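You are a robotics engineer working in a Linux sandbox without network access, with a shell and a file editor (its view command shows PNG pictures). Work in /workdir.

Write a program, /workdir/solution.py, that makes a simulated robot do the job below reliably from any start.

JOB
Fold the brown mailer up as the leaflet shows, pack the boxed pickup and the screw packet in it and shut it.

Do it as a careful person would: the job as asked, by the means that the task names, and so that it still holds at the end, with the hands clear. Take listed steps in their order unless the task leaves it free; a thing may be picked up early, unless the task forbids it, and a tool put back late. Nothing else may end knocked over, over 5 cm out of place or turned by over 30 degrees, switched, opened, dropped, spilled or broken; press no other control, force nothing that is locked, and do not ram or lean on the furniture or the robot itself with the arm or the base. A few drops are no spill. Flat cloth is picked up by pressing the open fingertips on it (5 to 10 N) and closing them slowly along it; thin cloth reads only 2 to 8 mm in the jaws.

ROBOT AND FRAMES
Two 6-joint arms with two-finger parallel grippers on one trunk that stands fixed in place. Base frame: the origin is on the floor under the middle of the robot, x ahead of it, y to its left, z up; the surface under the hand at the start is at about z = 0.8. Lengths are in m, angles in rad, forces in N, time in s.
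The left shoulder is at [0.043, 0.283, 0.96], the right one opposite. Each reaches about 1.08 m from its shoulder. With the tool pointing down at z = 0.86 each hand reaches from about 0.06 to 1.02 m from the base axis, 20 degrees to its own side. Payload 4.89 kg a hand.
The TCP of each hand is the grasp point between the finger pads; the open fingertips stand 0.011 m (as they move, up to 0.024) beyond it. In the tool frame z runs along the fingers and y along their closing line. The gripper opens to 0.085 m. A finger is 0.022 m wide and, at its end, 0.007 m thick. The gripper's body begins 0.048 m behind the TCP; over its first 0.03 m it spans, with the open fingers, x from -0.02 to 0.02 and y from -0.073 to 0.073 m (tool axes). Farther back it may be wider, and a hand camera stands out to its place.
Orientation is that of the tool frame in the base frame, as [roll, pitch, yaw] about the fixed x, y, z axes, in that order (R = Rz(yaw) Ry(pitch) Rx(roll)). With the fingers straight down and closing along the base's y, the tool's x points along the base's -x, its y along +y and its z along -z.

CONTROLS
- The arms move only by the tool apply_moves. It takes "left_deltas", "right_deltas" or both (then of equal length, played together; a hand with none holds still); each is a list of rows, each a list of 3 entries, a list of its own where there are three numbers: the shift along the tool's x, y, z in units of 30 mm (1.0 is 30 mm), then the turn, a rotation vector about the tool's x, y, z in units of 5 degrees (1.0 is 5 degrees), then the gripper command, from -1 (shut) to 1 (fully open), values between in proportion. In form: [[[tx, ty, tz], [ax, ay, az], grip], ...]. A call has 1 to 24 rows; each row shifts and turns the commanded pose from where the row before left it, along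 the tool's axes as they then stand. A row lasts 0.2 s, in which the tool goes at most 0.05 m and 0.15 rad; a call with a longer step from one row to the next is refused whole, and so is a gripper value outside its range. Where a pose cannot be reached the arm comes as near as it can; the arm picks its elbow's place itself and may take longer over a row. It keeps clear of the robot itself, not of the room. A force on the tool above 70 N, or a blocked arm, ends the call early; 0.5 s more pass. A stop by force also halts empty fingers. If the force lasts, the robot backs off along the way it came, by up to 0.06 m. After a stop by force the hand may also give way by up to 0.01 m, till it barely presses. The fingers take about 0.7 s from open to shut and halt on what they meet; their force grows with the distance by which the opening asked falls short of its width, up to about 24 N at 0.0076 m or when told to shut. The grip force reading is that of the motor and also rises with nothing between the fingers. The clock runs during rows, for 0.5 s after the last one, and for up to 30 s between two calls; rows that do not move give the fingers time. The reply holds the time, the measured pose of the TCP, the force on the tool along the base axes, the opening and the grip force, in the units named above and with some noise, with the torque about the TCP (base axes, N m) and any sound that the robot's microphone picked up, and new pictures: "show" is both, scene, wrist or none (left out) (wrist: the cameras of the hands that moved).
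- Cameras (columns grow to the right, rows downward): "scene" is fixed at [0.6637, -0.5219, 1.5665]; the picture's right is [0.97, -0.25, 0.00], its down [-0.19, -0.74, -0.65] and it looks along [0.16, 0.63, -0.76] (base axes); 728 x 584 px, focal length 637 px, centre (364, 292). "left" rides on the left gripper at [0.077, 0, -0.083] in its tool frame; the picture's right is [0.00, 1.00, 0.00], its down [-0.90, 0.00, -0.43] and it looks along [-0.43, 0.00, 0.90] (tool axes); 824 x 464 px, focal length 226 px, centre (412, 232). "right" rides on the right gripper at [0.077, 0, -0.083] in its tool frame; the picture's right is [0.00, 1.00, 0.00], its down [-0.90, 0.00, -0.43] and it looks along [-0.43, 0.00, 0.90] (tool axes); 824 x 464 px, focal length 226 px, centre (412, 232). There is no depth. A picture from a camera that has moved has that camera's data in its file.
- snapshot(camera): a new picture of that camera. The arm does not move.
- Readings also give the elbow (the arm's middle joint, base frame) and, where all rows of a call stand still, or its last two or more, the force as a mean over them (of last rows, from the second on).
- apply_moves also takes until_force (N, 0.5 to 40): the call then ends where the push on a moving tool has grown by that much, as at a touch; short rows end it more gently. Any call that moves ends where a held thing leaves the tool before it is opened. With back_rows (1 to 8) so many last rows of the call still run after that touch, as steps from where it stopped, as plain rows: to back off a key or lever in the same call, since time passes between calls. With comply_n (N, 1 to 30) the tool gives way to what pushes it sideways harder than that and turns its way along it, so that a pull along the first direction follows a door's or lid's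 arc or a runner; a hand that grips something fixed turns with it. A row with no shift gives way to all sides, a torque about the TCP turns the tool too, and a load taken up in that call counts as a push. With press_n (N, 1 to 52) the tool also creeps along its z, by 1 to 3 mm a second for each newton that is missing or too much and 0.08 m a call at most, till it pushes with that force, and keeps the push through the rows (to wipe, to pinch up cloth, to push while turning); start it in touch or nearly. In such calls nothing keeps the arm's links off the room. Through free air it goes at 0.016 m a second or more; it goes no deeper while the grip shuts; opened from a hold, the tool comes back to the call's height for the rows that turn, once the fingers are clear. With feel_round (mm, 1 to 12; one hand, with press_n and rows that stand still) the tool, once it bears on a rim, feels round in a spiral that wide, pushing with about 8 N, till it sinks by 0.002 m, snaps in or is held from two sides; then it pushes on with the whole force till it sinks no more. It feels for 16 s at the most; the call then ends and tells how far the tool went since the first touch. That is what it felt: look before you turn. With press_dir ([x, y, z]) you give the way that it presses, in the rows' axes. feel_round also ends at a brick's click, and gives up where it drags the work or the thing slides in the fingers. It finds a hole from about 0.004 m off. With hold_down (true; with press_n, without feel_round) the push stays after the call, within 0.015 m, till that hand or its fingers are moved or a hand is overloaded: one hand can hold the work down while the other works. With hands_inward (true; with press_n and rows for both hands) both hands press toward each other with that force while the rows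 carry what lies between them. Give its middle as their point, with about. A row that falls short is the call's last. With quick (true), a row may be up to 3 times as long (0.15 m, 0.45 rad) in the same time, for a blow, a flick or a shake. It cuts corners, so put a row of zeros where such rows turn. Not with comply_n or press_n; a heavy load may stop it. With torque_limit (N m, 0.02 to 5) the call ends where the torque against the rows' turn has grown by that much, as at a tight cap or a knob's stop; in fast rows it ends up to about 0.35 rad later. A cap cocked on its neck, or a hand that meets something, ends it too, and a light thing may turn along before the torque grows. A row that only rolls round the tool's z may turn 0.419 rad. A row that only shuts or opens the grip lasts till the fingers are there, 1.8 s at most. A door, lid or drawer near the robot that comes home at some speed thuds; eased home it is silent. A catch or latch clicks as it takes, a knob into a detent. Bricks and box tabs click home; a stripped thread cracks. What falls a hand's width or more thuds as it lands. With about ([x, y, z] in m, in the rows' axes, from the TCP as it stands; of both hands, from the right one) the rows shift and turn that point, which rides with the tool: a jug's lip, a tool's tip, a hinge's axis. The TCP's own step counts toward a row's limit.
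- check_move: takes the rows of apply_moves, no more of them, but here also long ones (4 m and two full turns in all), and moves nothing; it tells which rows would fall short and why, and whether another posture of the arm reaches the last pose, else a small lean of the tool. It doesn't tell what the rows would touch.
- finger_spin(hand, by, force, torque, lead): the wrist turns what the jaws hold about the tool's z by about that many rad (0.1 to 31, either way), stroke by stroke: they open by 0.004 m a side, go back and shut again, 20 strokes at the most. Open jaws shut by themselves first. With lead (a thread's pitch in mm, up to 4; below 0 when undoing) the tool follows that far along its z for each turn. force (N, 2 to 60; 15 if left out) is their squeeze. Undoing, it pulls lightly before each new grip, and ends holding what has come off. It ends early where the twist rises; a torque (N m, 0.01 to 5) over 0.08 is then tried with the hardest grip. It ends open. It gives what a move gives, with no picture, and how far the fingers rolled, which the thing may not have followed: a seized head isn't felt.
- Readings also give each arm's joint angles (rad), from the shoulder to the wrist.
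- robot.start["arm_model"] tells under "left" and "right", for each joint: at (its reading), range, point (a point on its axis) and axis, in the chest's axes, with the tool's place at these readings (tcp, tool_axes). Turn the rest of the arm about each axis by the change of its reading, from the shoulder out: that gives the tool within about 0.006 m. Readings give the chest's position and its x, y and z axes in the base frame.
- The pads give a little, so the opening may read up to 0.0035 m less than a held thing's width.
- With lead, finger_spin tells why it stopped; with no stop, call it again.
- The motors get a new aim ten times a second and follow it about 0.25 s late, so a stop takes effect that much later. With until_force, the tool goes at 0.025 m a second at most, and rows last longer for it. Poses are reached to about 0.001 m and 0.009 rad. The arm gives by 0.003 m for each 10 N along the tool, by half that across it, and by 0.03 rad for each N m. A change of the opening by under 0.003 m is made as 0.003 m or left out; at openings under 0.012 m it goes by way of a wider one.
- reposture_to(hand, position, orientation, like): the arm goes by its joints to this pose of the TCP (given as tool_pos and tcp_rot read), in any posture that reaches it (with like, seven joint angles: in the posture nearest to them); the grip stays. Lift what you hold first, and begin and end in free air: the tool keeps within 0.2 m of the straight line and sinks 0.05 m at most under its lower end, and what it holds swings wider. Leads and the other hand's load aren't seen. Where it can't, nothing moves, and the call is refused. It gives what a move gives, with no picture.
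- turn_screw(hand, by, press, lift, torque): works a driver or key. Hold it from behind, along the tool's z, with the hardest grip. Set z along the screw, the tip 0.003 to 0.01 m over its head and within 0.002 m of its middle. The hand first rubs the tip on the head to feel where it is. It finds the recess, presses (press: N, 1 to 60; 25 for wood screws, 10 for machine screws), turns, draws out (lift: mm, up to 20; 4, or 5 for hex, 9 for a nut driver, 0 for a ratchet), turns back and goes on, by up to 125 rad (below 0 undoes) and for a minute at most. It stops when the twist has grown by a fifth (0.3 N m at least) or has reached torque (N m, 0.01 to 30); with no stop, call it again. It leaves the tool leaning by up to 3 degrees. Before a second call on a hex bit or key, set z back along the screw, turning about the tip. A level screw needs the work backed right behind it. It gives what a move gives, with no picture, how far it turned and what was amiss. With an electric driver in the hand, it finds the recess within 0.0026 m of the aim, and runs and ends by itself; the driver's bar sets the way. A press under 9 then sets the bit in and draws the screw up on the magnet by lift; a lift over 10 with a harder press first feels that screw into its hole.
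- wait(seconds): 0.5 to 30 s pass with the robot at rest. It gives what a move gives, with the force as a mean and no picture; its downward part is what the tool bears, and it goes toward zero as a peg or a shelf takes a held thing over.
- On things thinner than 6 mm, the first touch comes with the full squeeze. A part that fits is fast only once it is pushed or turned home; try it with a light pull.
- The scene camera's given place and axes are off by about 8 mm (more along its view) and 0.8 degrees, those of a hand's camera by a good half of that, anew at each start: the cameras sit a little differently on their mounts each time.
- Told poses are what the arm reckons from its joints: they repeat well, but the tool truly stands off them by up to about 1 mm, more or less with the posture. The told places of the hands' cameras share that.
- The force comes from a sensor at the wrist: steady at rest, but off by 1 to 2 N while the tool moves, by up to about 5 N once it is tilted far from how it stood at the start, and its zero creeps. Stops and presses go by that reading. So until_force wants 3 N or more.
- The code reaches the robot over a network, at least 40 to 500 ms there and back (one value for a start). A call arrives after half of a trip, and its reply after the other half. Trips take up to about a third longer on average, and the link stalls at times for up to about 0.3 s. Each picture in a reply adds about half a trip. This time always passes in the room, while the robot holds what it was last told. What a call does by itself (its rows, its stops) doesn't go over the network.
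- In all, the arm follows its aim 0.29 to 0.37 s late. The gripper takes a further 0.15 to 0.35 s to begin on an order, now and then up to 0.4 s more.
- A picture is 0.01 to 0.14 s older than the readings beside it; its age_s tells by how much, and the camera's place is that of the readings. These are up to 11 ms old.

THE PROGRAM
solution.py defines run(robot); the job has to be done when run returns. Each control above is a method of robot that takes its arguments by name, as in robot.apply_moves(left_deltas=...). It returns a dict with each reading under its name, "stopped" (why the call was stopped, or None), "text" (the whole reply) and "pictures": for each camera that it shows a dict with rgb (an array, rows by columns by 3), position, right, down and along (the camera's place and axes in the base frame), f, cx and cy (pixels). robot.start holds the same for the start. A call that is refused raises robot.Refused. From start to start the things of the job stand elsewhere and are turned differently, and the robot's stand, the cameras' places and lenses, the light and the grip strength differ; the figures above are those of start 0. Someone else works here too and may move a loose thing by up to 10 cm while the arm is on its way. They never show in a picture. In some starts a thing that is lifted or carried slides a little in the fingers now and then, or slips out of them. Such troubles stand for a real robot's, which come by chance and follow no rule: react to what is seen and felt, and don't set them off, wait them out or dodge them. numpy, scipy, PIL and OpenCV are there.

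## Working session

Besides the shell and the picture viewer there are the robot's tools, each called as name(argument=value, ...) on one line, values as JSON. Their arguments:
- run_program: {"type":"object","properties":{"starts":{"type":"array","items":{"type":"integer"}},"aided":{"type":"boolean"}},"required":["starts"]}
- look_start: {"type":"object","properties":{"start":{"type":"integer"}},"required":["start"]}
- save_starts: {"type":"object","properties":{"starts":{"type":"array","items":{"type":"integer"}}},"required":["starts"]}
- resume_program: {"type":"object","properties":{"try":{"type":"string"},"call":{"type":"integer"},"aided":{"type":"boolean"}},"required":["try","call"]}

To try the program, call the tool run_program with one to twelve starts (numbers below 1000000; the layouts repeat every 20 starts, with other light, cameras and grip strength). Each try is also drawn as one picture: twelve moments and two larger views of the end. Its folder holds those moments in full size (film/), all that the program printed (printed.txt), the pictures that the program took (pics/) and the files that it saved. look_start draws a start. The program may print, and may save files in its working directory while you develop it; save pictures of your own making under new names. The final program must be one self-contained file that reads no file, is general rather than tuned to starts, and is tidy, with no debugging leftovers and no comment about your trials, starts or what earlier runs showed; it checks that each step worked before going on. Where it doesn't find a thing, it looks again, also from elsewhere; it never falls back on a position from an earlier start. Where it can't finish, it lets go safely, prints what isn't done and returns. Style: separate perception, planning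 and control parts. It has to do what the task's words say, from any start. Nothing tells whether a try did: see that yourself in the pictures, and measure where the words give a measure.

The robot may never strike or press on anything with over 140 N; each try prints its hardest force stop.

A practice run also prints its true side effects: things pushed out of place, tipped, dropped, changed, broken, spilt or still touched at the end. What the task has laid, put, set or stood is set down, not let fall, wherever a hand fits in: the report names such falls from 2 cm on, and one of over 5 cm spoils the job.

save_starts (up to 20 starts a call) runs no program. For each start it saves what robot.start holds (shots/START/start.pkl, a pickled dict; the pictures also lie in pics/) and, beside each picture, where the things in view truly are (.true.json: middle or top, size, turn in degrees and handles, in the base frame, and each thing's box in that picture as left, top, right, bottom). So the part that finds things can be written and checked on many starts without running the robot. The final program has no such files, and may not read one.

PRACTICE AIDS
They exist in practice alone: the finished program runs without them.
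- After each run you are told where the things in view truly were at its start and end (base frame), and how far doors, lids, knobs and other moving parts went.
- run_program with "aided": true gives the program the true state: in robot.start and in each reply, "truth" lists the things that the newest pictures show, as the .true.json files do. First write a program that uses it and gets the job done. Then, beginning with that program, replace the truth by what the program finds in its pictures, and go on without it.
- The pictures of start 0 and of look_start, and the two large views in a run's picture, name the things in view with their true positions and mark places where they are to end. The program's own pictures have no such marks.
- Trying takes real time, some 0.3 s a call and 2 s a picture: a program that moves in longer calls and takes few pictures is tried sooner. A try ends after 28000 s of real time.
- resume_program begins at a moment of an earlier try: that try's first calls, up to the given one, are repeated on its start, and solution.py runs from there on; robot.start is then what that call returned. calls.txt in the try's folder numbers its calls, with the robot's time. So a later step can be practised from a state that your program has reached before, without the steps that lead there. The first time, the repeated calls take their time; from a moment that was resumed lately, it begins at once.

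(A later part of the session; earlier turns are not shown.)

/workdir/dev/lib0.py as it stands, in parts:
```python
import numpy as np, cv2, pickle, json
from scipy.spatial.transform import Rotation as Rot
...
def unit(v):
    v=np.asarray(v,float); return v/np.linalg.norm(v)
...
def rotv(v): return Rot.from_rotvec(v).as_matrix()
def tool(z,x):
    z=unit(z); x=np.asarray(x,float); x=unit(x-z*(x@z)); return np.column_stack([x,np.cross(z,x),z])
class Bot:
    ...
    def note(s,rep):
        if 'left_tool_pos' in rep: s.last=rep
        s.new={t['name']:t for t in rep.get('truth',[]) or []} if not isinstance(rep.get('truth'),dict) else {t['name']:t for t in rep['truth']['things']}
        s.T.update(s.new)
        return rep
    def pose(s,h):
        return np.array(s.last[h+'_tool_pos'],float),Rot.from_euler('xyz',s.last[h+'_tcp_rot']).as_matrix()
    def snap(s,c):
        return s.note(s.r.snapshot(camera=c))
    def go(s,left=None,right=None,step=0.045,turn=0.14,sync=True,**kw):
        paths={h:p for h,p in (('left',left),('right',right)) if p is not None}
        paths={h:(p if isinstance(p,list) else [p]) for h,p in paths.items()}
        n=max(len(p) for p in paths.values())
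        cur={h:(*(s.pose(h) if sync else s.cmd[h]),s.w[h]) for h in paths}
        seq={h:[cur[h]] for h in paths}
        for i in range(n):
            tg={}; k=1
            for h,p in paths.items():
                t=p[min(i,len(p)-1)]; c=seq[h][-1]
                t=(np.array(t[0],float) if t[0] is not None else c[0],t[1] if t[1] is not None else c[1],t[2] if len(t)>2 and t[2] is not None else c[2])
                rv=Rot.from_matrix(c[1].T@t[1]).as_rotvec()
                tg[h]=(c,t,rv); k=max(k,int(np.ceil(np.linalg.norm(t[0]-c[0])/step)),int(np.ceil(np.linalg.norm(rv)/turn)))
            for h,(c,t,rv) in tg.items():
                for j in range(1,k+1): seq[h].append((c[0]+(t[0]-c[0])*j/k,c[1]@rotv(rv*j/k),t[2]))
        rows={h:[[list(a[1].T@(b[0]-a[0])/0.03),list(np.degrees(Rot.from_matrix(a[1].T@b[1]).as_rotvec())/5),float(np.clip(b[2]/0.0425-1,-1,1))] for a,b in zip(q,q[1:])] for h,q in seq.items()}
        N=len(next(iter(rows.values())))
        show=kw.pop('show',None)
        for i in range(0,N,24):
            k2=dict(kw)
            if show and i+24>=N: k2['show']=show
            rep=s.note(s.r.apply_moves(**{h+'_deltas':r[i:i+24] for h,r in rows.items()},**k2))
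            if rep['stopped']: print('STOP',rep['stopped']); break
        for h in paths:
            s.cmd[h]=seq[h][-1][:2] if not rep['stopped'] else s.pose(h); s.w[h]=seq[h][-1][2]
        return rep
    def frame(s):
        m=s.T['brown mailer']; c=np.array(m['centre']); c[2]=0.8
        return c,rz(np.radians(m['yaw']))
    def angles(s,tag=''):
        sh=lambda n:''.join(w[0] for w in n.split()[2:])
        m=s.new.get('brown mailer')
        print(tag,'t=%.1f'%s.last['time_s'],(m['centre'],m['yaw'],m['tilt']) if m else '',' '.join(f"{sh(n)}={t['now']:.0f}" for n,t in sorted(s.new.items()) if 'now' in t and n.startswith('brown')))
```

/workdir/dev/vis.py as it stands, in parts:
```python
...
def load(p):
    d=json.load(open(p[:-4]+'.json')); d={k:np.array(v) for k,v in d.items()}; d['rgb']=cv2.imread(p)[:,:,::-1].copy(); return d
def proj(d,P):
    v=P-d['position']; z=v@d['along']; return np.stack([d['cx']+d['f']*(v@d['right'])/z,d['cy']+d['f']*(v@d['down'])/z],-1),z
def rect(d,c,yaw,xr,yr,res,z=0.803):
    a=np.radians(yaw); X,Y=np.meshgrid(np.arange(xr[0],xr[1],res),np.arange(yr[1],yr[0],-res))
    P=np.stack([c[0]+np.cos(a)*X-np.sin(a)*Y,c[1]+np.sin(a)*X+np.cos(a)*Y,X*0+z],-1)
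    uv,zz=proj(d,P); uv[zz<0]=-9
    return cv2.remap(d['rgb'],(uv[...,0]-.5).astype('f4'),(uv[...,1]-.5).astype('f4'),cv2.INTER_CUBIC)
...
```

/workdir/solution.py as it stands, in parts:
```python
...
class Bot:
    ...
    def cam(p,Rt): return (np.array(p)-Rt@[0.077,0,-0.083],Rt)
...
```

View /workdir/view/top.jpg

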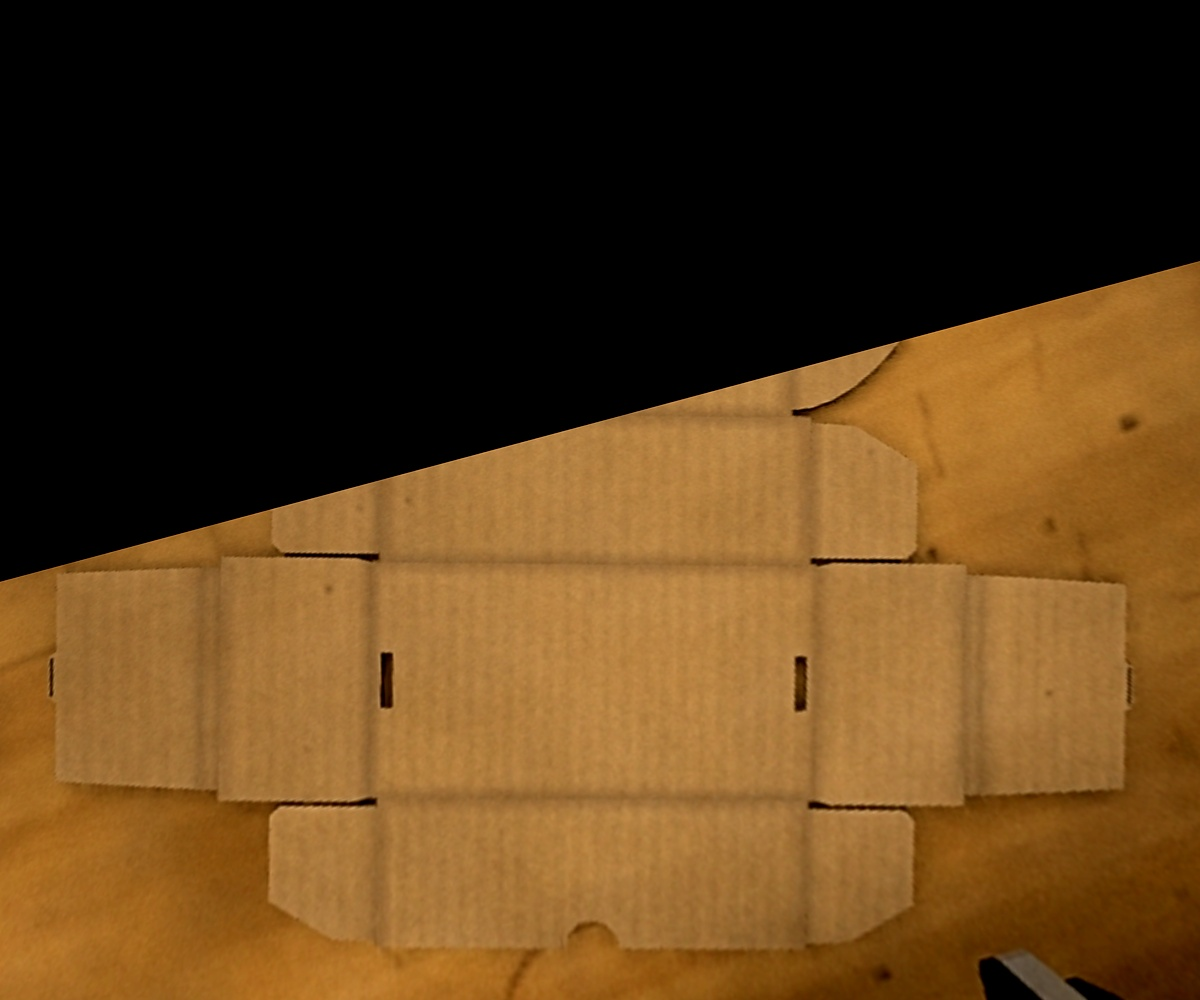

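View /workdir/view/s.jpg

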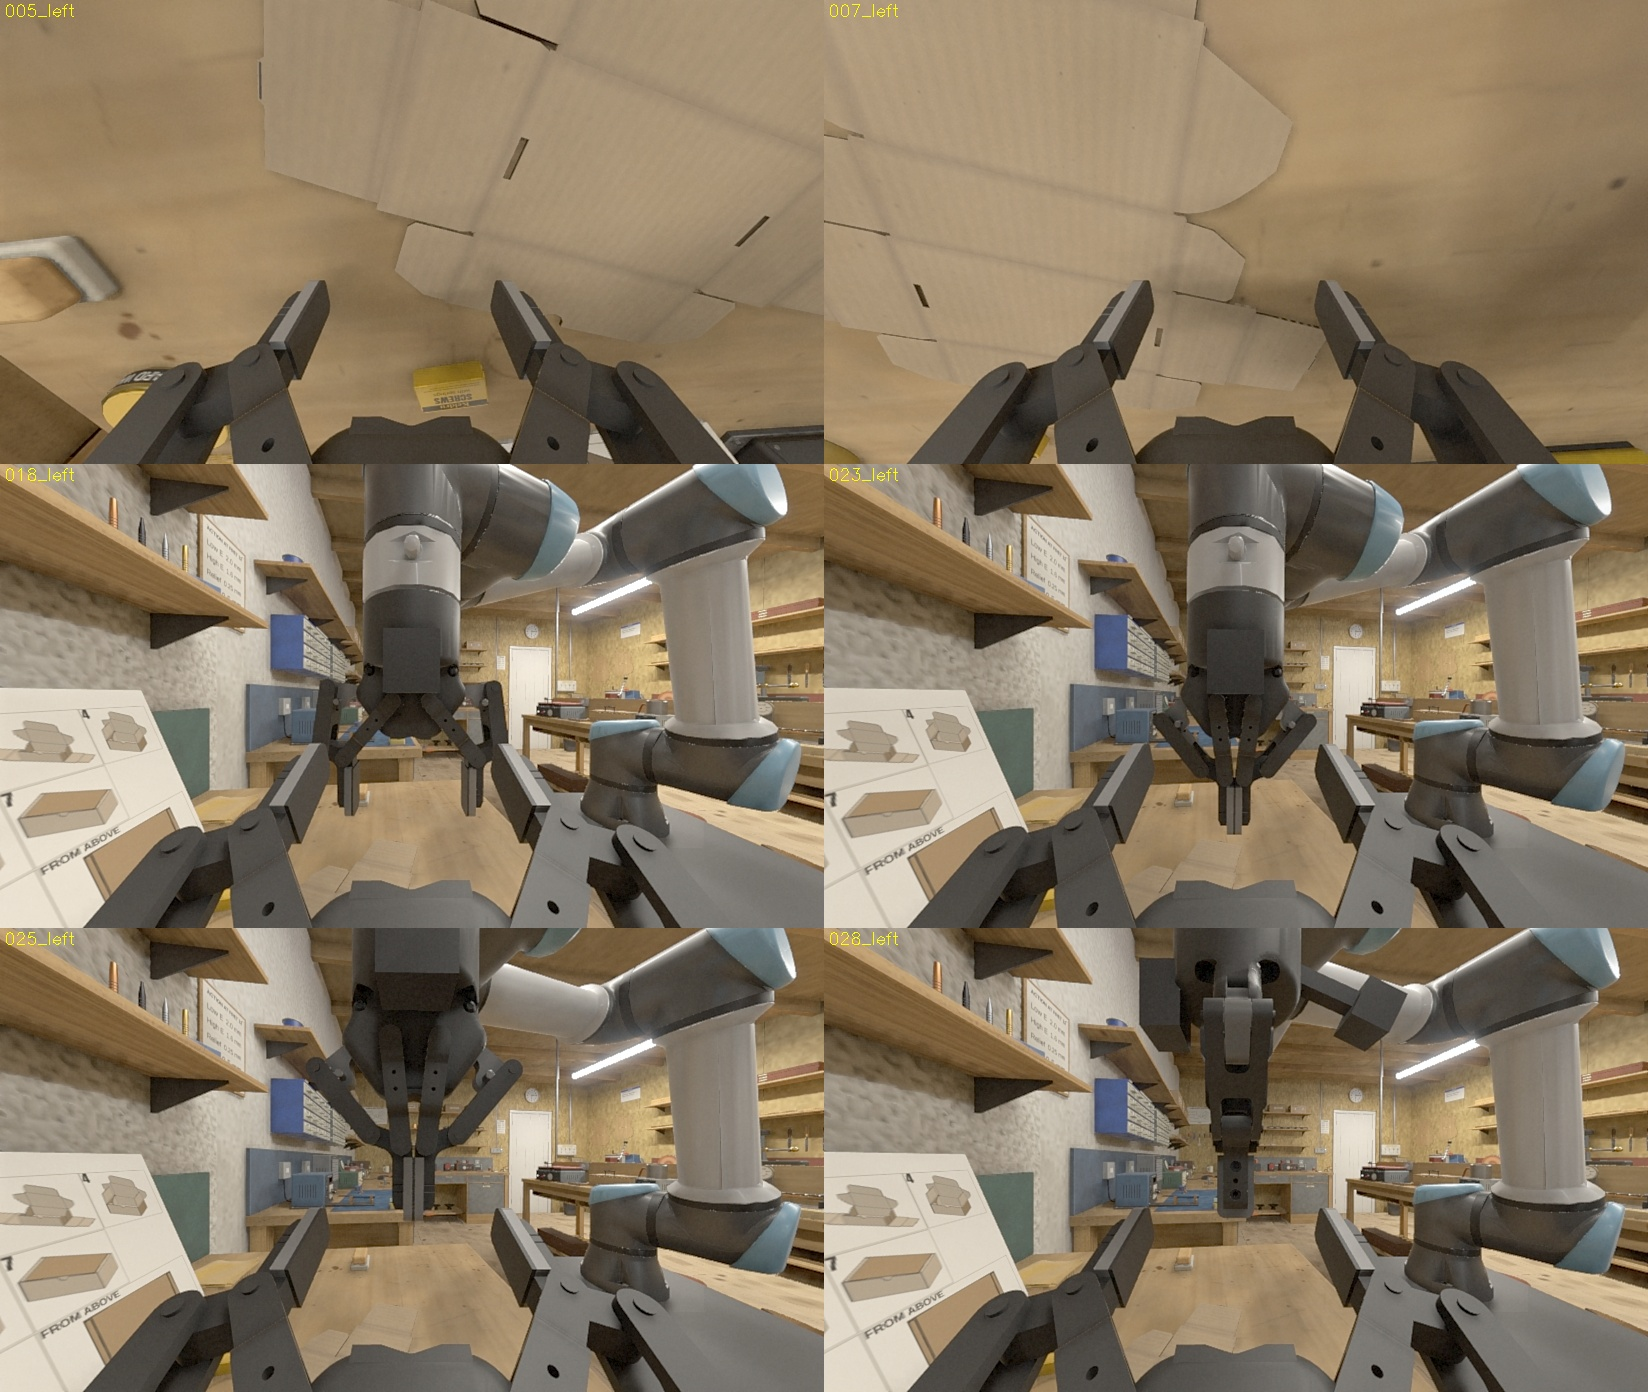

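```bash
cd /workdir; python3 - <<'E'
import sys; sys.path.insert(0,'dev')
from vis import *
d=load('runs/002_start4/pics/007_left.png')
res=0.0003
im=rect(d,[0.63,-0.122],75,(-.02,.24),(-.02,.27),res)[:,:,::-1].copy()
im=np.clip((im.astype(float)-40)*2,0,255).astype('u1')
d=load('shots/7/pics/000_scene.png')
im2=rect(d,[0.593,0.077],65,(-.02,.24),(-.02,.27),res)[:,:,::-1].copy()
im2=np.clip((im2.astype(float)-40)*2,0,255).astype('u1')
for I in (im,im2):
  for x in range(0,240,20):
    u=int((x/1000+.02)/res); cv2.putText(I,str(x),(u,12),0,.4,(255,0,0),1)
    for y in range(0,270,20):
        v=int((.27-y/1000)/res); cv2.circle(I,(u,v),2,(255,0,0),-1); cv2.putText(I,str(y),(0,v),0,.4,(255,0,0),1)
cv2.imwrite('view/top.jpg',np.hstack([im,im2]))
# gripper
out=[]
for n,y,z0 in((18,-0.08,1.0),(25,-0.04,1.07),(28,-0.04,1.07)):
    d=load(f'runs/002_start4/pics/{n:03d}_left.png'); res=0.0004
    X,Z=np.meshgrid(np.arange(-.11,.11,res),np.arange(.2,-.04,-res))
    uv,_=proj(d,np.stack([0.55-X,X*0+y,z0+Z],-1))
    I=cv2.remap(d['rgb'][:,:,::-1],(uv[...,0]-.5).astype('f4'),(uv[...,1]-.5).astype('f4'),cv2.INTER_CUBIC); I=(255*(I/255.)**.5).astype('u1')
    for x in range(-100,110,20):
        u=int((x/1000+.11)/res); cv2.putText(I,str(x),(u,12),0,.4,(0,0,255),1)
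        for zz in range(-20,200,20):
            v=int((.2-zz/1000)/res); cv2.circle(I,(u,v),1,(0,0,255),-1); cv2.putText(I,str(zz),(0,v),0,.4,(0,0,255),1)
    out.append(I)
cv2.imwrite('view/s.jpg',np.hstack(out))
E
```

```text
(no output)
```

View /workdir/view/top.jpg

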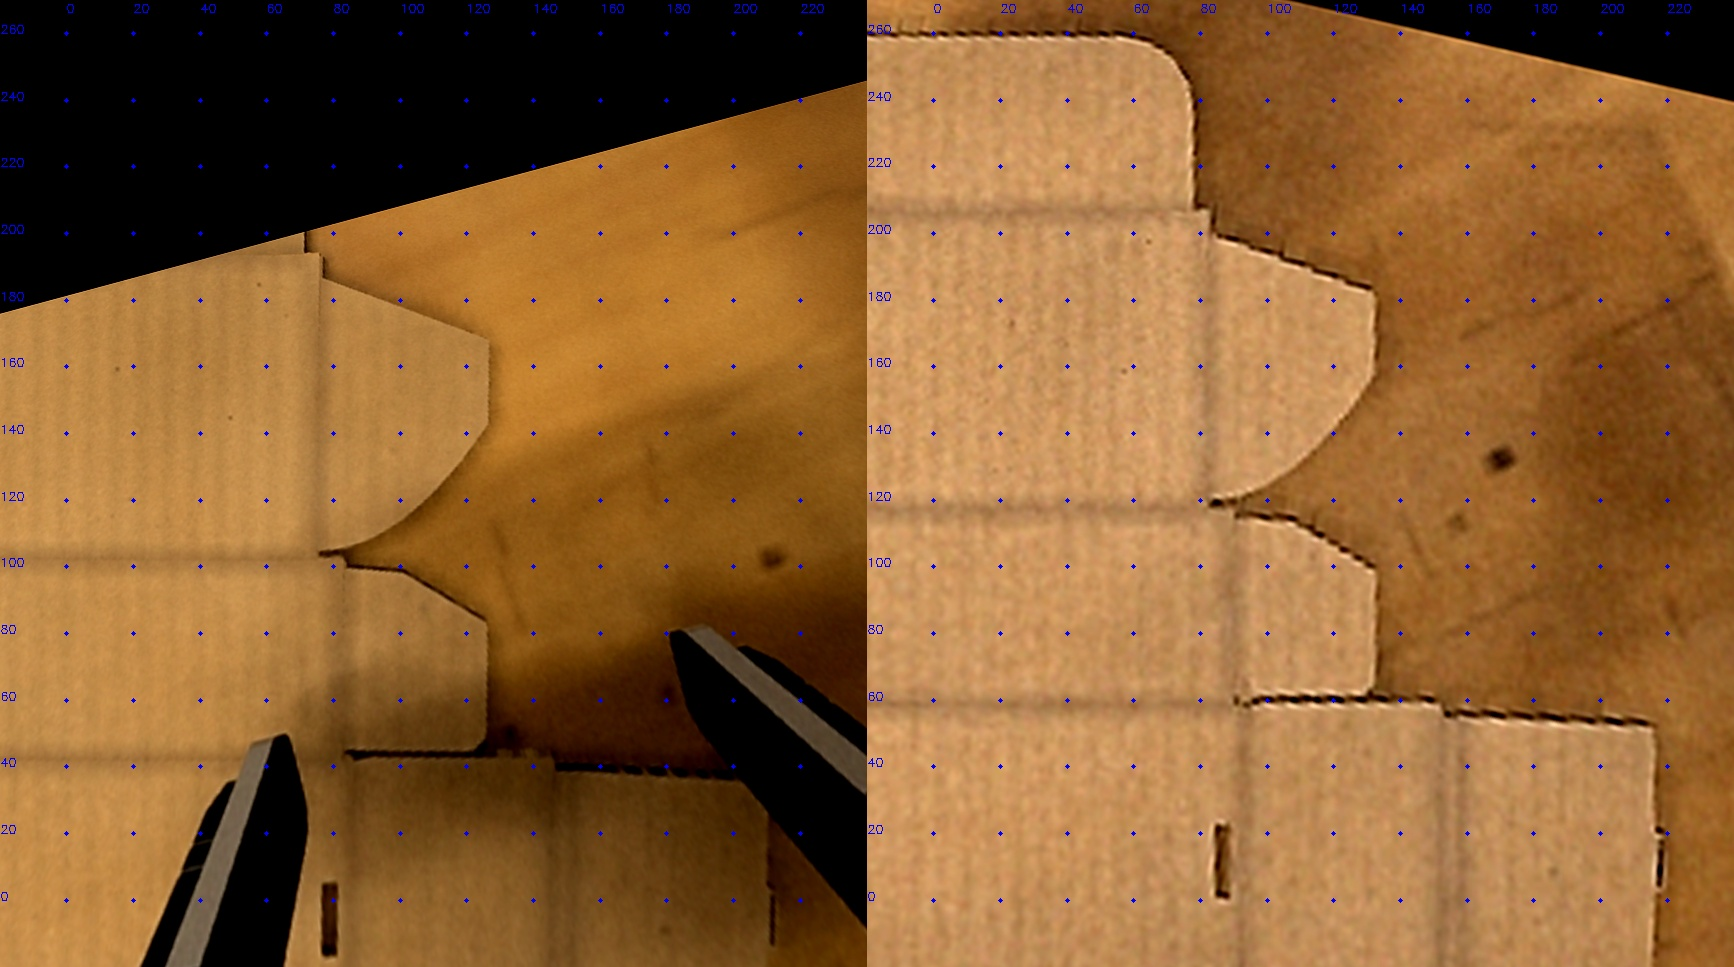

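View /workdir/view/s.jpg

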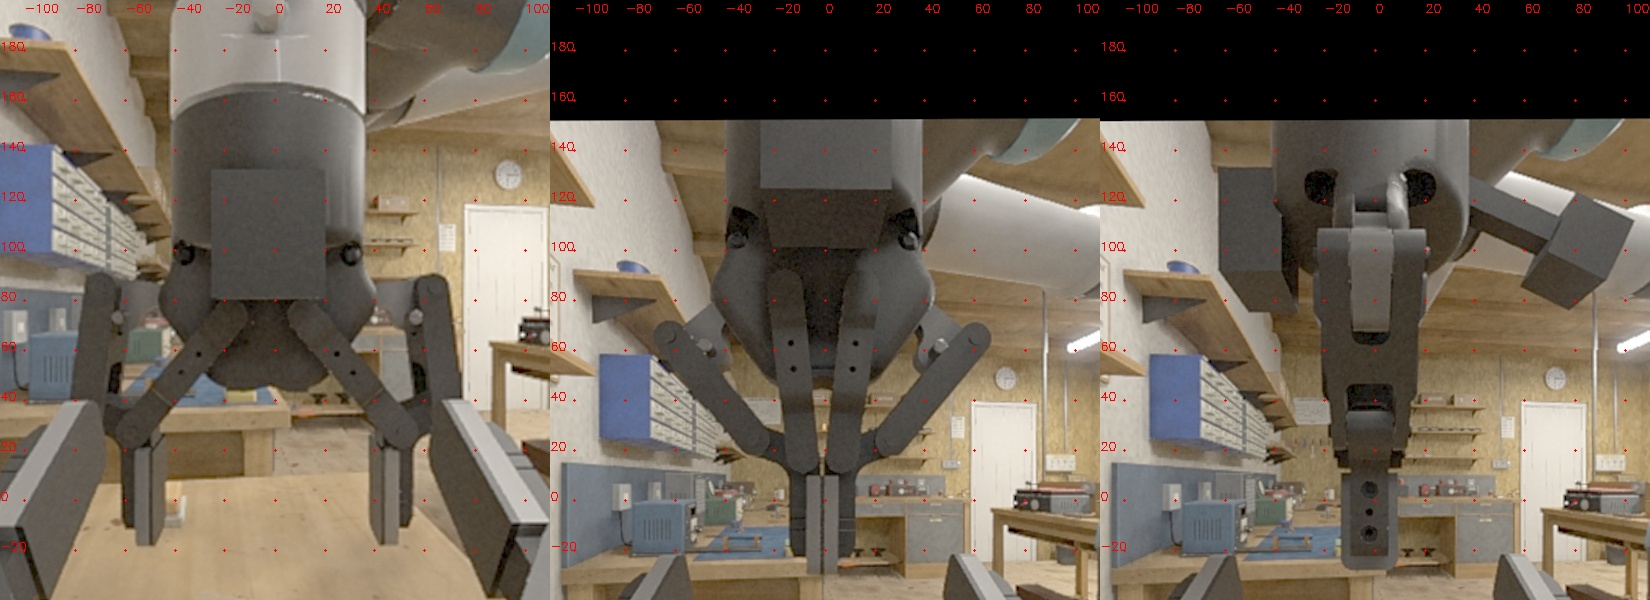

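```bash
cd /workdir; cat >> dev/lib0.py <<'E'
def ext(w):
    dy=0.037-(0.0427-w/2); return 0.011+np.sqrt(0.0575**2-dy**2)-0.044
def ori(lean=(0,0),cam=(0,-1)):
    R0=tool([0,0,-1],[cam[0],cam[1],0]); return rotv(np.radians([-lean[1],lean[0],0]))@R0
class F:
    def __init__(s,c,R): s.c=np.array(c,float); s.R=R
    def __call__(s,p,O,w=0,off=(0,0,0)):
        """pose that puts the tip point (off: tool axes, mm from the middle of the tips) at p (mm)"""
        Rt=s.R@O; w=w/1000
        return (s.c+s.R@np.array(p,float)/1000-Rt@(np.array(off)/1000+[0,0,ext(w)]),Rt,w)
    def tip(s,b,h,off=(0,0,0)):
        p,R=b.pose(h); return s.R.T@(p+R@(np.array(off)/1000+[0,0,ext(max(0,b.last[h+'_width']))])-s.c)*1000
    def say(s,b,h,tag='',off=(0,0,0)):
        print(tag,h[0],'tip',np.round(s.tip(b,h,off),1),'F',np.round(s.R.T@b.last[h+'_force'],1),'w',b.last[h+'_width'],[l for l in b.last['text'].split('\n') if not l.startswith(('left','right','chest','time'))])
Z=[[0,0,0],[0,0,0],-1]
E
cat > dev/e2.py <<'E'
def run(robot):
    b=Bot(robot); f=F(*b.frame())
    OL=ori((-25,0)); OR=ori()
    b.go(left=f((-60,20,60),OL,off=(0,7,0)),right=f((50,-125,60),OR))
    b.go(left=f((-60,20,10),OL,off=(0,7,0)),right=f((50,-125,6),OR))
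    f.say(b,'left'); f.say(b,'right')
    b.go(right=f((50,-125,-4),OR),until_force=4,step=0.001); f.say(b,'right','touch')
    b.note(robot.wait(seconds=0.5)); f.say(b,'right','wait')
    b.note(robot.apply_moves(right_deltas=[Z,Z,Z])); f.say(b,'right','zero rows')
    b.note(robot.apply_moves(right_deltas=[Z,Z,Z])); f.say(b,'right','zero rows')
    r=b.note(robot.apply_moves(left_deltas=[Z]*8,press_n=15,hold_down=True)); f.say(b,'left','hold',off=(0,7,0)); print(r['text'])
    b.go(right=f((50,-125,3),OR)); f.say(b,'right')
    b.go(right=f((50,-125,0.7),OR)); f.say(b,'right')
    off=(-11,0,0)
    b.go(right=f((50,-100,0.7),OR,off=off),until_force=4,step=0.001); f.say(b,'right','edge',off); f.say(b,'left')
    t=f.tip(b,'right',off); r0=-46.5-t[1]-0.5
    arc=lambda a,r:(50,-46.5-r*np.cos(np.radians(a)),0.7+r*np.sin(np.radians(a)))
    b.go(right=[f(arc(a,r0),OR,off=off) for a in range(3,22,3)],show='wrist'); f.say(b,'right','21',off); b.angles()
    b.go(right=[f(arc(a,r0),OR,off=off) for a in range(24,46,3)],show='wrist'); f.say(b,'right','45',off); b.angles()
    b.go(right=f(arc(45,r0+15),OR,off=off),show='wrist'); f.say(b,'right','free',off); b.angles()
    b.note(robot.wait(seconds=5)); b.snap('right'); b.angles()
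E
cat dev/lib0.py dev/e2.py > solution.py
```

```text
(no output)
```

run_program(starts=[13], aided=true)

```text
start 13: the program ran to its end; ended at 30 s after 15 calls; force stops 0; side effects: order box is still touched; picture: runs/003_start13/film.png
truly, at the start (base frame, m): brown mailer middle [0.629, -0.102, 0.801], turned -83.0 degrees; boxed pickup middle [0.871, 0.053, 0.809], turned -164.0 degrees; brown mailer inside top [0.633, -0.101, 0.803], turned -83.0 degrees; screw packet middle [0.763, -0.382, 0.808], turned -101.0 degrees; brown mailer right front ear middle [0.567, -0.215, 0.801], turned to -0.0 degrees (shut 90.0, open 0.0); brown mailer right inner wall middle [0.65, -0.283, 0.801], turned to -0.0 degrees (shut 90.0, open 0.0); brown mailer right wall top middle [0.647, -0.252, 0.801], turned to -0.0 degrees (shut 90.0, open 0.0); brown mailer right outer wall middle [0.643, -0.219, 0.801], turned to -0.0 degrees (shut 90.0, open 0.0); brown mailer front wall middle [0.554, -0.11, 0.801], turned to -0.0 degrees (shut 90.0, open 0.0); brown mailer right back ear middle [0.715, -0.197, 0.801], turned to 0.0 degrees (shut 90.0, open 0.0); felt polishing block middle [0.539, -0.557, 0.818], turned -104.0 degrees; brown mailer back wall middle [0.705, -0.093, 0.801], turned to -0.0 degrees (shut 90.0, open 0.0); brown mailer right lid wing middle [0.79, -0.182, 0.801], turned to 0.0 degrees (shut 90.0, open 0.0); brown mailer left front ear middle [0.543, -0.006, 0.801], turned to -0.0 degrees (shut 90.0, open 0.0); brown mailer left outer wall middle [0.616, 0.015, 0.801], turned to -0.0 degrees (shut 90.0, open 0.0); brown mailer lid middle [0.779, -0.084, 0.801], turned to -0.0 degrees (shut 90.0, open 0.0)
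truly, at the end (base frame, m): brown mailer middle [0.631, -0.104, 0.801], turned -83.0 degrees; boxed pickup middle [0.871, 0.053, 0.809], turned -164.0 degrees; brown mailer inside top [0.635, -0.104, 0.803], turned -83.0 degrees; screw packet middle [0.763, -0.382, 0.808], turned -101.0 degrees; brown mailer left outer wall middle [0.617, 0.013, 0.802], turned to 0.0 degrees (shut 90.0, open 0.0); brown mailer left back ear middle [0.692, 0.009, 0.802], turned to 0.0 degrees (shut 90.0, open 0.0); brown mailer back wall middle [0.706, -0.095, 0.801], turned to 0.0 degrees (shut 90.0, open 0.0); brown mailer front wall middle [0.555, -0.113, 0.802], turned to 0.5 degrees (shut 90.0, open 0.0); brown mailer left wall top middle [0.613, 0.046, 0.802], turned to -0.0 degrees (shut 90.0, open 0.0); brown mailer right front ear middle [0.569, -0.217, 0.802], turned to 0.0 degrees (shut 90.0, open 0.0); brown mailer left front ear middle [0.544, -0.009, 0.802], turned to 0.0 degrees (shut 90.0, open 0.0); brown mailer left inner wall middle [0.609, 0.077, 0.802], turned to -0.0 degrees (shut 90.0, open 0.0); brown mailer left lid wing middle [0.768, 0.011, 0.802], turned to 0.0 degrees (shut 90.0, open 0.0); brown mailer lid middle [0.78, -0.086, 0.801], turned to -0.0 degrees (shut 90.0, open 0.0); brown mailer right outer wall middle [0.645, -0.221, 0.801], turned to -0.0 degrees (shut 90.0, open 0.0); brown mailer right wall top middle [0.649, -0.254, 0.802], turned to 0.0 degrees (shut 90.0, open 0.0)
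truly, parts that move: brown mailer right front ear turns from 90 (shut) to 0 (open) degrees: -0 at the start, -0 to -0 on the way, 0 at the end; brown mailer right inner wall turns from 90 (shut) to 0 (open) degrees: -0 at the start, -0 to -0 on the way, -0 at the end; brown mailer right wall top turns from 90 (shut) to 0 (open) degrees: -0 at the start, -0 to -0 on the way, 0 at the end; brown mailer right outer wall turns from 90 (shut) to 0 (open) degrees: -0 at the start, -0 to -0 on the way, -0 at the end; brown mailer front wall turns from 90 (shut) to 0 (open) degrees: -0 at the start, -0 to 0.5 on the way, 0.5 at the end; brown mailer right back ear turns from 90 (shut) to 0 (open) degrees: 0 at the start, 0 to 0 on the way, 0 at the end; brown mailer back wall turns from 90 (shut) to 0 (open) degrees: -0 at the start, -0 to -0 on the way, 0 at the end; brown mailer right lid wing turns from 90 (shut) to 0 (open) degrees: 0 at the start, 0 to 0 on the way, 0 at the end
wait r tip [  49.4 -125.     0.1] F [-0.2 -0.4  1.2] w 0.0 []
zero rows r tip [  49.4 -125.     0.1] F [-0.  -0.3  1.2] w 0.0 []
zero rows r tip [  49.4 -125.     0.1] F [-0.2  0.   1.4] w 0.0 []
hold l tip [-53.5  21.3   0.4] F [-5.3 -2.4 12.8] w 0.0 []
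time_s: 13.6
left_tool_pos: [0.6431, -0.0422, 0.8253]
left_tcp_rot: [-2.697, 0.0, -3.012]
left_force: [-3.0, 5.0, 12.8]
left_mean force: [-1.42, 3.24, 7.59]
left_still pressing with: 15
left_wrist_torque: [-0.03, 0.02, 0.05]
left_width: 0.0
left_finger_force: 25.3
left_joint angles: [0.363, 0.698, 0.0, 1.613, 2.532, 1.182, 0.536]
left_elbow: [0.313, 0.3171, 1.2859]
right_tool_pos: [0.5107, -0.1663, 0.8244]
right_tcp_rot: [3.136, 0.003, -3.02]
right_force: [-0.3, 0.2, 1.1]
right_mean force: [-0.29, 0.13, 1.16]
right_wrist_torque: [-0.03, -0.04, 0.01]
right_width: 0.0
right_finger_force: 35.0
right_joint angles: [0.248, 0.337, 0.0, 2.087, 2.428, 1.566, 0.126]
right_elbow: [0.1951, -0.379, 1.3612]
left joints allow a turn about the tool's z of: [3.491, -2.443]
chest position: [-0.0003, 0.0003, 0.96]
chest axes: [[1.0, 0.0, 0.0003], [0.0, 1.0, -0.0001], [-0.0003, 0.0001, 1.0]]
 r tip [  50.1 -125.1    2.2] F [0.6 0.  0.8] w 0.0 []
 r tip [  49.8 -124.4    1.7] F [ 0.4 -0.3  0.4] w 0.0 []
STOP stopped in row 13 (right hand): the force on the tool changed by as much as was asked; the commanded pose now lies on the row's line, as far along as the tool got
edge r tip [  50.6 -104.1    1.1] F [-0.1 -0.6  0.8] w 0.0 ["stopped in row 13 (right hand): the force on the tool changed by as much as was asked; the commanded pose now lies on the row's line, as far along as the tool got"]
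 l tip [-46.9  21.5   3.4] F [-5.1  0.  14.6] w 0.0 ["stopped in row 13 (right hand): the force on the tool changed by as much as was asked; the commanded pose now lies on the row's line, as far along as the tool got"]
21 r tip [  49.7 -100.2   19.9] F [ 0.5 -0.4  0.1] w 0.0 []
 t=20.7 ([0.631, -0.104, 0.801], -83.0, 0) bw=0 fw=0 lbe=0 lfe=0 liw=-0 llw=0 low=0 lwt=-0 l=-0 rfe=0 row=0 rwt=0
45 r tip [ 50.1 -86.1  41.2] F [ 0.7 -0.7  0. ] w 0.0 []
 t=23.0 ([0.631, -0.104, 0.801], -83.0, 0) bw=0 fw=0 lbe=0 lfe=0 liw=-0 llw=0 low=0 lwt=-0 l=-0 rfe=0 row=0 rwt=0
free r tip [ 50.1 -97.5  52. ] F [ 0.3 -0.8  0.2] w 0.0 []
 t=24.0 ([0.631, -0.104, 0.801], -83.0, 0) bw=0 fw=0 lbe=0 lfe=0 liw=-0 llw=0 low=0 lwt=-0 l=-0 rfe=0 row=0 rwt=0
 t=29.6 ([0.631, -0.104, 0.801], -83.0, 0) bw=0 fw=0 lbe=0 lfe=0 liw=-0 llw=0 low=0 lwt=-0 l=-0 rfe=0 row=-0 rwt=0
```

```bash
cd /workdir; head -5 runs/003_start13/printed.txt; python3 - <<'E'
s=open('dev/lib0.py').read()
s=s.replace("sync=True","sync=False")
s=s.replace("""            s.cmd[h]=seq[h][-1][:2] if not rep['stopped'] else s.pose(h); s.w[h]=seq[h][-1][2]""",
"""            s.cmd[h]=seq[h][-1][:2]; s.w[h]=seq[h][-1][2]
            if rep['stopped']:
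                m=re.search(r'row (\\d+)',rep['stopped']); j=i+int(m.group(1)) if m else N
                a,c=seq[h][j-1],seq[h][j]; d=c[0]-a[0]; s.w[h]=c[2]
                if 'on the row' in rep['stopped'] and d@d>1e-10 and np.allclose(a[1],c[1]): s.cmd[h]=(a[0]+d*((s.pose(h)[0]-a[0])@d)/(d@d),a[1])
                else: s.cmd[h]=s.pose(h)
            elif 'press_n' in kw:
                p,R=s.cmd[h]; d=seq[h][0][1]@unit(kw.get('press_dir',[0,0,1])); s.cmd[h]=(p+d*((s.pose(h)[0]-p)@d+kw['press_n']*0.00015*(1+abs(d@R[:,2]))),R)""")
s=s.replace("import numpy as np,","import re, numpy as np,").replace("print('STOP',rep['stopped'])","print('STOP',rep['stopped'][:90])")
s=s.replace("'chest','time')","'chest','time','stopped')").replace("'F',np.round","'err',np.round(s.R.T@(b.pose(h)[0]-b.cmd[h][0])*1000,1),'F',np.round")
s+='''
def hold(b,h,n=15,rows=8):
    p,R=b.cmd[h]
    return b.go(**{h:[(p,R)]*rows},press_n=n,press_dir=list(R.T@[0,0,-1]),hold_down=True)
'''
open('dev/lib0.py','w').write(s)
E
cat > dev/e2.py <<'E'
def run(robot):
    b=Bot(robot); f=F(*b.frame())
    OL=ori((-25,0),(-1,0)); OR=ori(); oL=(11,0,0)
    b.go(left=f((-60,10,60),OL,off=oL),right=f((50,-125,60),OR))
    b.go(left=f((-60,10,6),OL,off=oL),right=f((50,-125,6),OR))
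    f.say(b,'left',off=oL); f.say(b,'right')
    hold(b,'left',20); f.say(b,'left','hold',off=oL)
    b.go(right=f((50,-125,0.7),OR)); f.say(b,'right');f.say(b,'left','hold',off=oL)
    off=(-11,0,0)
    b.go(right=f((50,-100,0.7),OR,off=off),until_force=4,step=0.001); f.say(b,'right','edge',off); f.say(b,'left',off=oL)
    b.go(right=[b.cmd['right']]*5,press_n=5,press_dir=[-1,0,0]); f.say(b,'right','press',off)
    b.note(robot.wait(seconds=1)); f.say(b,'right','wait',off)
    t=f.tip(b,'right',off); r0=-46.5-t[1]-0.75
    arc=lambda a,r:(50,-46.5-r*np.cos(np.radians(a)),0.7+r*np.sin(np.radians(a)))
    b.go(right=[f(arc(a,r0),OR,off=off) for a in range(2,22,2)],show='wrist'); f.say(b,'right','21',off); b.angles()
    b.go(right=[f(arc(a,r0),OR,off=off) for a in range(24,46,3)],show='wrist'); f.say(b,'right','45',off); b.angles()
    b.go(right=f(arc(45,r0+15),OR,off=off),show='wrist'); f.say(b,'right','free',off); b.angles()
    b.note(robot.wait(seconds=5)); b.snap('right'); b.angles();f.say(b,'left','hold',off=oL)
E
cat dev/lib0.py dev/e2.py > solution.py
```

```text
 l tip [-53.2  20.1  13.6] F [-0.8  0.8  0.7] w 0.0 []
 r tip [  49.  -123.7    6.6] F [ 0.1 -0.4  0.9] w 0.0 []
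STOP stopped in row 9 (right hand): the force on the tool changed by as much as was asked; the commanded pose now lies on the row's line, as far along as the tool got
touch r tip [  49.4 -125.     0.1] F [-0.2 -0.2  1.5] w 0.0 ["stopped in row 9 (right hand): the force on the tool changed by as much as was asked; the commanded pose now lies on the row's line, as far along as the tool got"]
wait r tip [  49.4 -125.     0.1] F [-0.2 -0.4  1.2] w 0.0 []
```

run_program(starts=[13], aided=true)

```text
start 13: the program ran to its end; ended at 29 s after 12 calls; force stops 0; side effects: order box is still touched; picture: runs/004_start13/film.png
truly, at the start (base frame, m): brown mailer middle [0.629, -0.102, 0.801], turned -83.0 degrees; boxed pickup middle [0.871, 0.053, 0.809], turned -164.0 degrees; brown mailer inside top [0.633, -0.101, 0.803], turned -83.0 degrees; screw packet middle [0.763, -0.382, 0.808], turned -101.0 degrees; brown mailer right front ear middle [0.567, -0.215, 0.801], turned to -0.0 degrees (shut 90.0, open 0.0); brown mailer right inner wall middle [0.65, -0.283, 0.801], turned to -0.0 degrees (shut 90.0, open 0.0); brown mailer right wall top middle [0.647, -0.252, 0.801], turned to -0.0 degrees (shut 90.0, open 0.0); brown mailer right outer wall middle [0.643, -0.219, 0.801], turned to -0.0 degrees (shut 90.0, open 0.0); brown mailer front wall middle [0.554, -0.11, 0.801], turned to -0.0 degrees (shut 90.0, open 0.0); brown mailer right back ear middle [0.715, -0.197, 0.801], turned to 0.0 degrees (shut 90.0, open 0.0); felt polishing block middle [0.539, -0.557, 0.818], turned -104.0 degrees; brown mailer back wall middle [0.705, -0.093, 0.801], turned to -0.0 degrees (shut 90.0, open 0.0); brown mailer right lid wing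 middle [0.79, -0.182, 0.801], turned to 0.0 degrees (shut 90.0, open 0.0); brown mailer left front ear middle [0.543, -0.006, 0.801], turned to -0.0 degrees (shut 90.0, open 0.0); brown mailer left outer wall middle [0.616, 0.015, 0.801], turned to -0.0 degrees (shut 90.0, open 0.0); brown mailer lid middle [0.779, -0.084, 0.801], turned to -0.0 degrees (shut 90.0, open 0.0)
truly, at the end (base frame, m): brown mailer middle [0.632, -0.102, 0.801], turned -82.0 degrees; boxed pickup middle [0.871, 0.053, 0.809], turned -164.0 degrees; brown mailer inside top [0.636, -0.101, 0.803], turned -82.0 degrees; screw packet middle [0.763, -0.382, 0.808], turned -101.0 degrees; brown mailer left outer wall middle [0.616, 0.015, 0.802], turned to 0.0 degrees (shut 90.0, open 0.0); brown mailer left back ear middle [0.691, 0.012, 0.802], turned to 0.0 degrees (shut 90.0, open 0.0); brown mailer front wall middle [0.557, -0.112, 0.802], turned to 1.3 degrees (shut 90.0, open 0.0); brown mailer back wall middle [0.707, -0.091, 0.801], turned to 0.0 degrees (shut 90.0, open 0.0); brown mailer left wall top middle [0.611, 0.048, 0.802], turned to -0.0 degrees (shut 90.0, open 0.0); brown mailer left front ear middle [0.544, -0.008, 0.802], turned to 0.0 degrees (shut 90.0, open 0.0); brown mailer right front ear middle [0.572, -0.216, 0.802], turned to 0.0 degrees (shut 90.0, open 0.0); brown mailer left inner wall middle [0.607, 0.079, 0.802], turned to -0.0 degrees (shut 90.0, open 0.0); brown mailer left lid wing middle [0.767, 0.016, 0.802], turned to 0.0 degrees (shut 90.0, open 0.0); brown mailer right outer wall middle [0.648, -0.219, 0.801], turned to -0.0 degrees (shut 90.0, open 0.0); brown mailer lid middle [0.781, -0.081, 0.802], turned to -0.0 degrees (shut 90.0, open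 0.0); brown mailer right wall top middle [0.652, -0.251, 0.802], turned to 0.0 degrees (shut 90.0, open 0.0)
truly, parts that move: brown mailer right front ear turns from 90 (shut) to 0 (open) degrees: -0 at the start, -0 to -0 on the way, 0 at the end; brown mailer right inner wall turns from 90 (shut) to 0 (open) degrees: -0 at the start, -0 to -0 on the way, -0 at the end; brown mailer right wall top turns from 90 (shut) to 0 (open) degrees: -0 at the start, -0 to -0 on the way, 0 at the end; brown mailer right outer wall turns from 90 (shut) to 0 (open) degrees: -0 at the start, -0 to -0 on the way, -0 at the end; brown mailer front wall turns from 90 (shut) to 0 (open) degrees: -0 at the start, -0 to 1.3 on the way, 1.3 at the end; brown mailer right back ear turns from 90 (shut) to 0 (open) degrees: 0 at the start, 0 to 0 on the way, 0 at the end; brown mailer back wall turns from 90 (shut) to 0 (open) degrees: -0 at the start, -0 to -0 on the way, 0 at the end; brown mailer right lid wing turns from 90 (shut) to 0 (open) degrees: 0 at the start, 0 to 0 on the way, 0 at the end
 l tip [-60.3  10.    5.9] err [-0.3 -0.  -0.1] F [-0.8  0.6  0.7] w 0.0 []
 r tip [  49.9 -124.6    5.7] err [-0.1  0.4 -0.3] F [ 0.2 -0.5  0.7] w 0.0 []
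hold l tip [-60.1  10.    2.2] err [-0.2 -0.2  5.7] F [-2.5 -3.9 20.9] w 0.0 []
 r tip [  50.4 -124.6    0.7] err [ 0.4  0.3 -0. ] F [ 0.2 -0.8  1.5] w 0.0 []
hold l tip [-60.1  10.1   2.2] err [-0.2 -0.1  5.7] F [-2.3 -3.7 20.9] w 0.0 []
STOP stopped in row 15 (right hand): the force on the tool changed by as much as was asked; the
edge r tip [  50.7 -103.7    1.2] err [0.6 0.  0.5] F [-0.2 -1.1  0.5] w 0.0 []
 l tip [-60.3  11.    2.3] err [-0.4  0.9  5.8] F [-2.7 -0.7 18.8] w 0.0 []
press r tip [  50.1 -102.8    0.7] err [-0.  -0.7 -0. ] F [ 1.5 -3.4  0.5] w 0.0 []
wait r tip [  50.1 -102.8    0.7] err [-0.  -0.7 -0. ] F [ 1.7 -3.5  0.4] w 0.0 []
21 r tip [ 50.4 -98.1  19.5] err [ 0.3  0.6 -0.2] F [-0.1 -0.1  0.3] w 0.0 []
 t=19.9 ([0.632, -0.102, 0.801], -82.0, 0) bw=0 fw=1 lbe=0 lfe=0 liw=-0 llw=0 low=0 lwt=-0 l=-0 rfe=0 row=0 rwt=0
45 r tip [ 50.5 -85.   39.4] err [ 0.5  0.7 -0.6] F [0.6 0.2 0.4] w 0.0 []
 t=22.2 ([0.632, -0.102, 0.801], -82.0, 0) bw=0 fw=1 lbe=0 lfe=0 liw=-0 llw=0 low=0 lwt=-0 l=-0 rfe=0 row=0 rwt=0
free r tip [ 50.  -96.4  49.9] err [-0.1 -0.1 -0.7] F [ 1.1 -0.4 -0.1] w 0.0 []
 t=23.2 ([0.632, -0.102, 0.801], -82.0, 0) bw=0 fw=1 lbe=0 lfe=0 liw=-0 llw=0 low=0 lwt=-0 l=-0 rfe=0 row=0 rwt=0
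 t=28.8 ([0.632, -0.102, 0.801], -82.0, 0) bw=0 fw=1 lbe=0 lfe=0 liw=-0 llw=0 low=0 lwt=-0 l=-0 rfe=0 row=-0 rwt=0
hold l tip [-60.2  11.4   2.2] err [-0.3  1.2  5.7] F [-2.3 -0.4 20.4] w 0.0 []
```

```bash
cd /workdir; cat > dev/e2.py <<'E'
def run(robot):
    b=Bot(robot); f=F(*b.frame())
    OL=ori((-25,0),(-1,0)); OR=ori(); oL=(11,0,0); X=30
    b.go(left=f((X,35,60),OL,off=oL),right=f((X,-125,60),OR))
    b.go(left=f((X,35,6),OL,off=oL),right=f((X,-125,6),OR))
    f.say(b,'left',off=oL); f.say(b,'right')
    hold(b,'left',25); f.say(b,'left','hold',off=oL)
    off=(-11,0,0)
    for N in (6,10,14):
        b.go(right=f((X,-125,5),OR)); b.go(right=f((X,-112,0.5),OR,off=off)); f.say(b,'right')
        b.go(right=[b.cmd['right']]*8,press_n=N,press_dir=[-1,0,0]); f.say(b,'right','press',off)
        for k in range(3):
            p,R=b.cmd['right']
            b.go(right=[(p+[0,0,0.001*i],R) for i in range(1,8)],press_n=N,press_dir=[-1,0,0],show='wrist'); f.say(b,'right','lift',off); b.angles()
            if b.T['brown mailer front wall']['now']<3: break
        else: break
    def arc(a,r,d=1.5):
        a=np.radians(a); return (X,-45.5-r*np.cos(a)-d*np.sin(a),1.5+r*np.sin(a)-d*np.cos(a))
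    p,R=b.cmd['right']
    b.go(right=(p+f.R@[0,-0.012,0],R),show='wrist'); f.say(b,'right','free',off); b.angles()
    if b.T['brown mailer front wall']['now']<3: return
    b.note(robot.wait(seconds=5)); b.snap('right'); b.angles();f.say(b,'left','hold',off=oL)
E
cat dev/lib0.py dev/e2.py > solution.py
```

```text
(no output)
```

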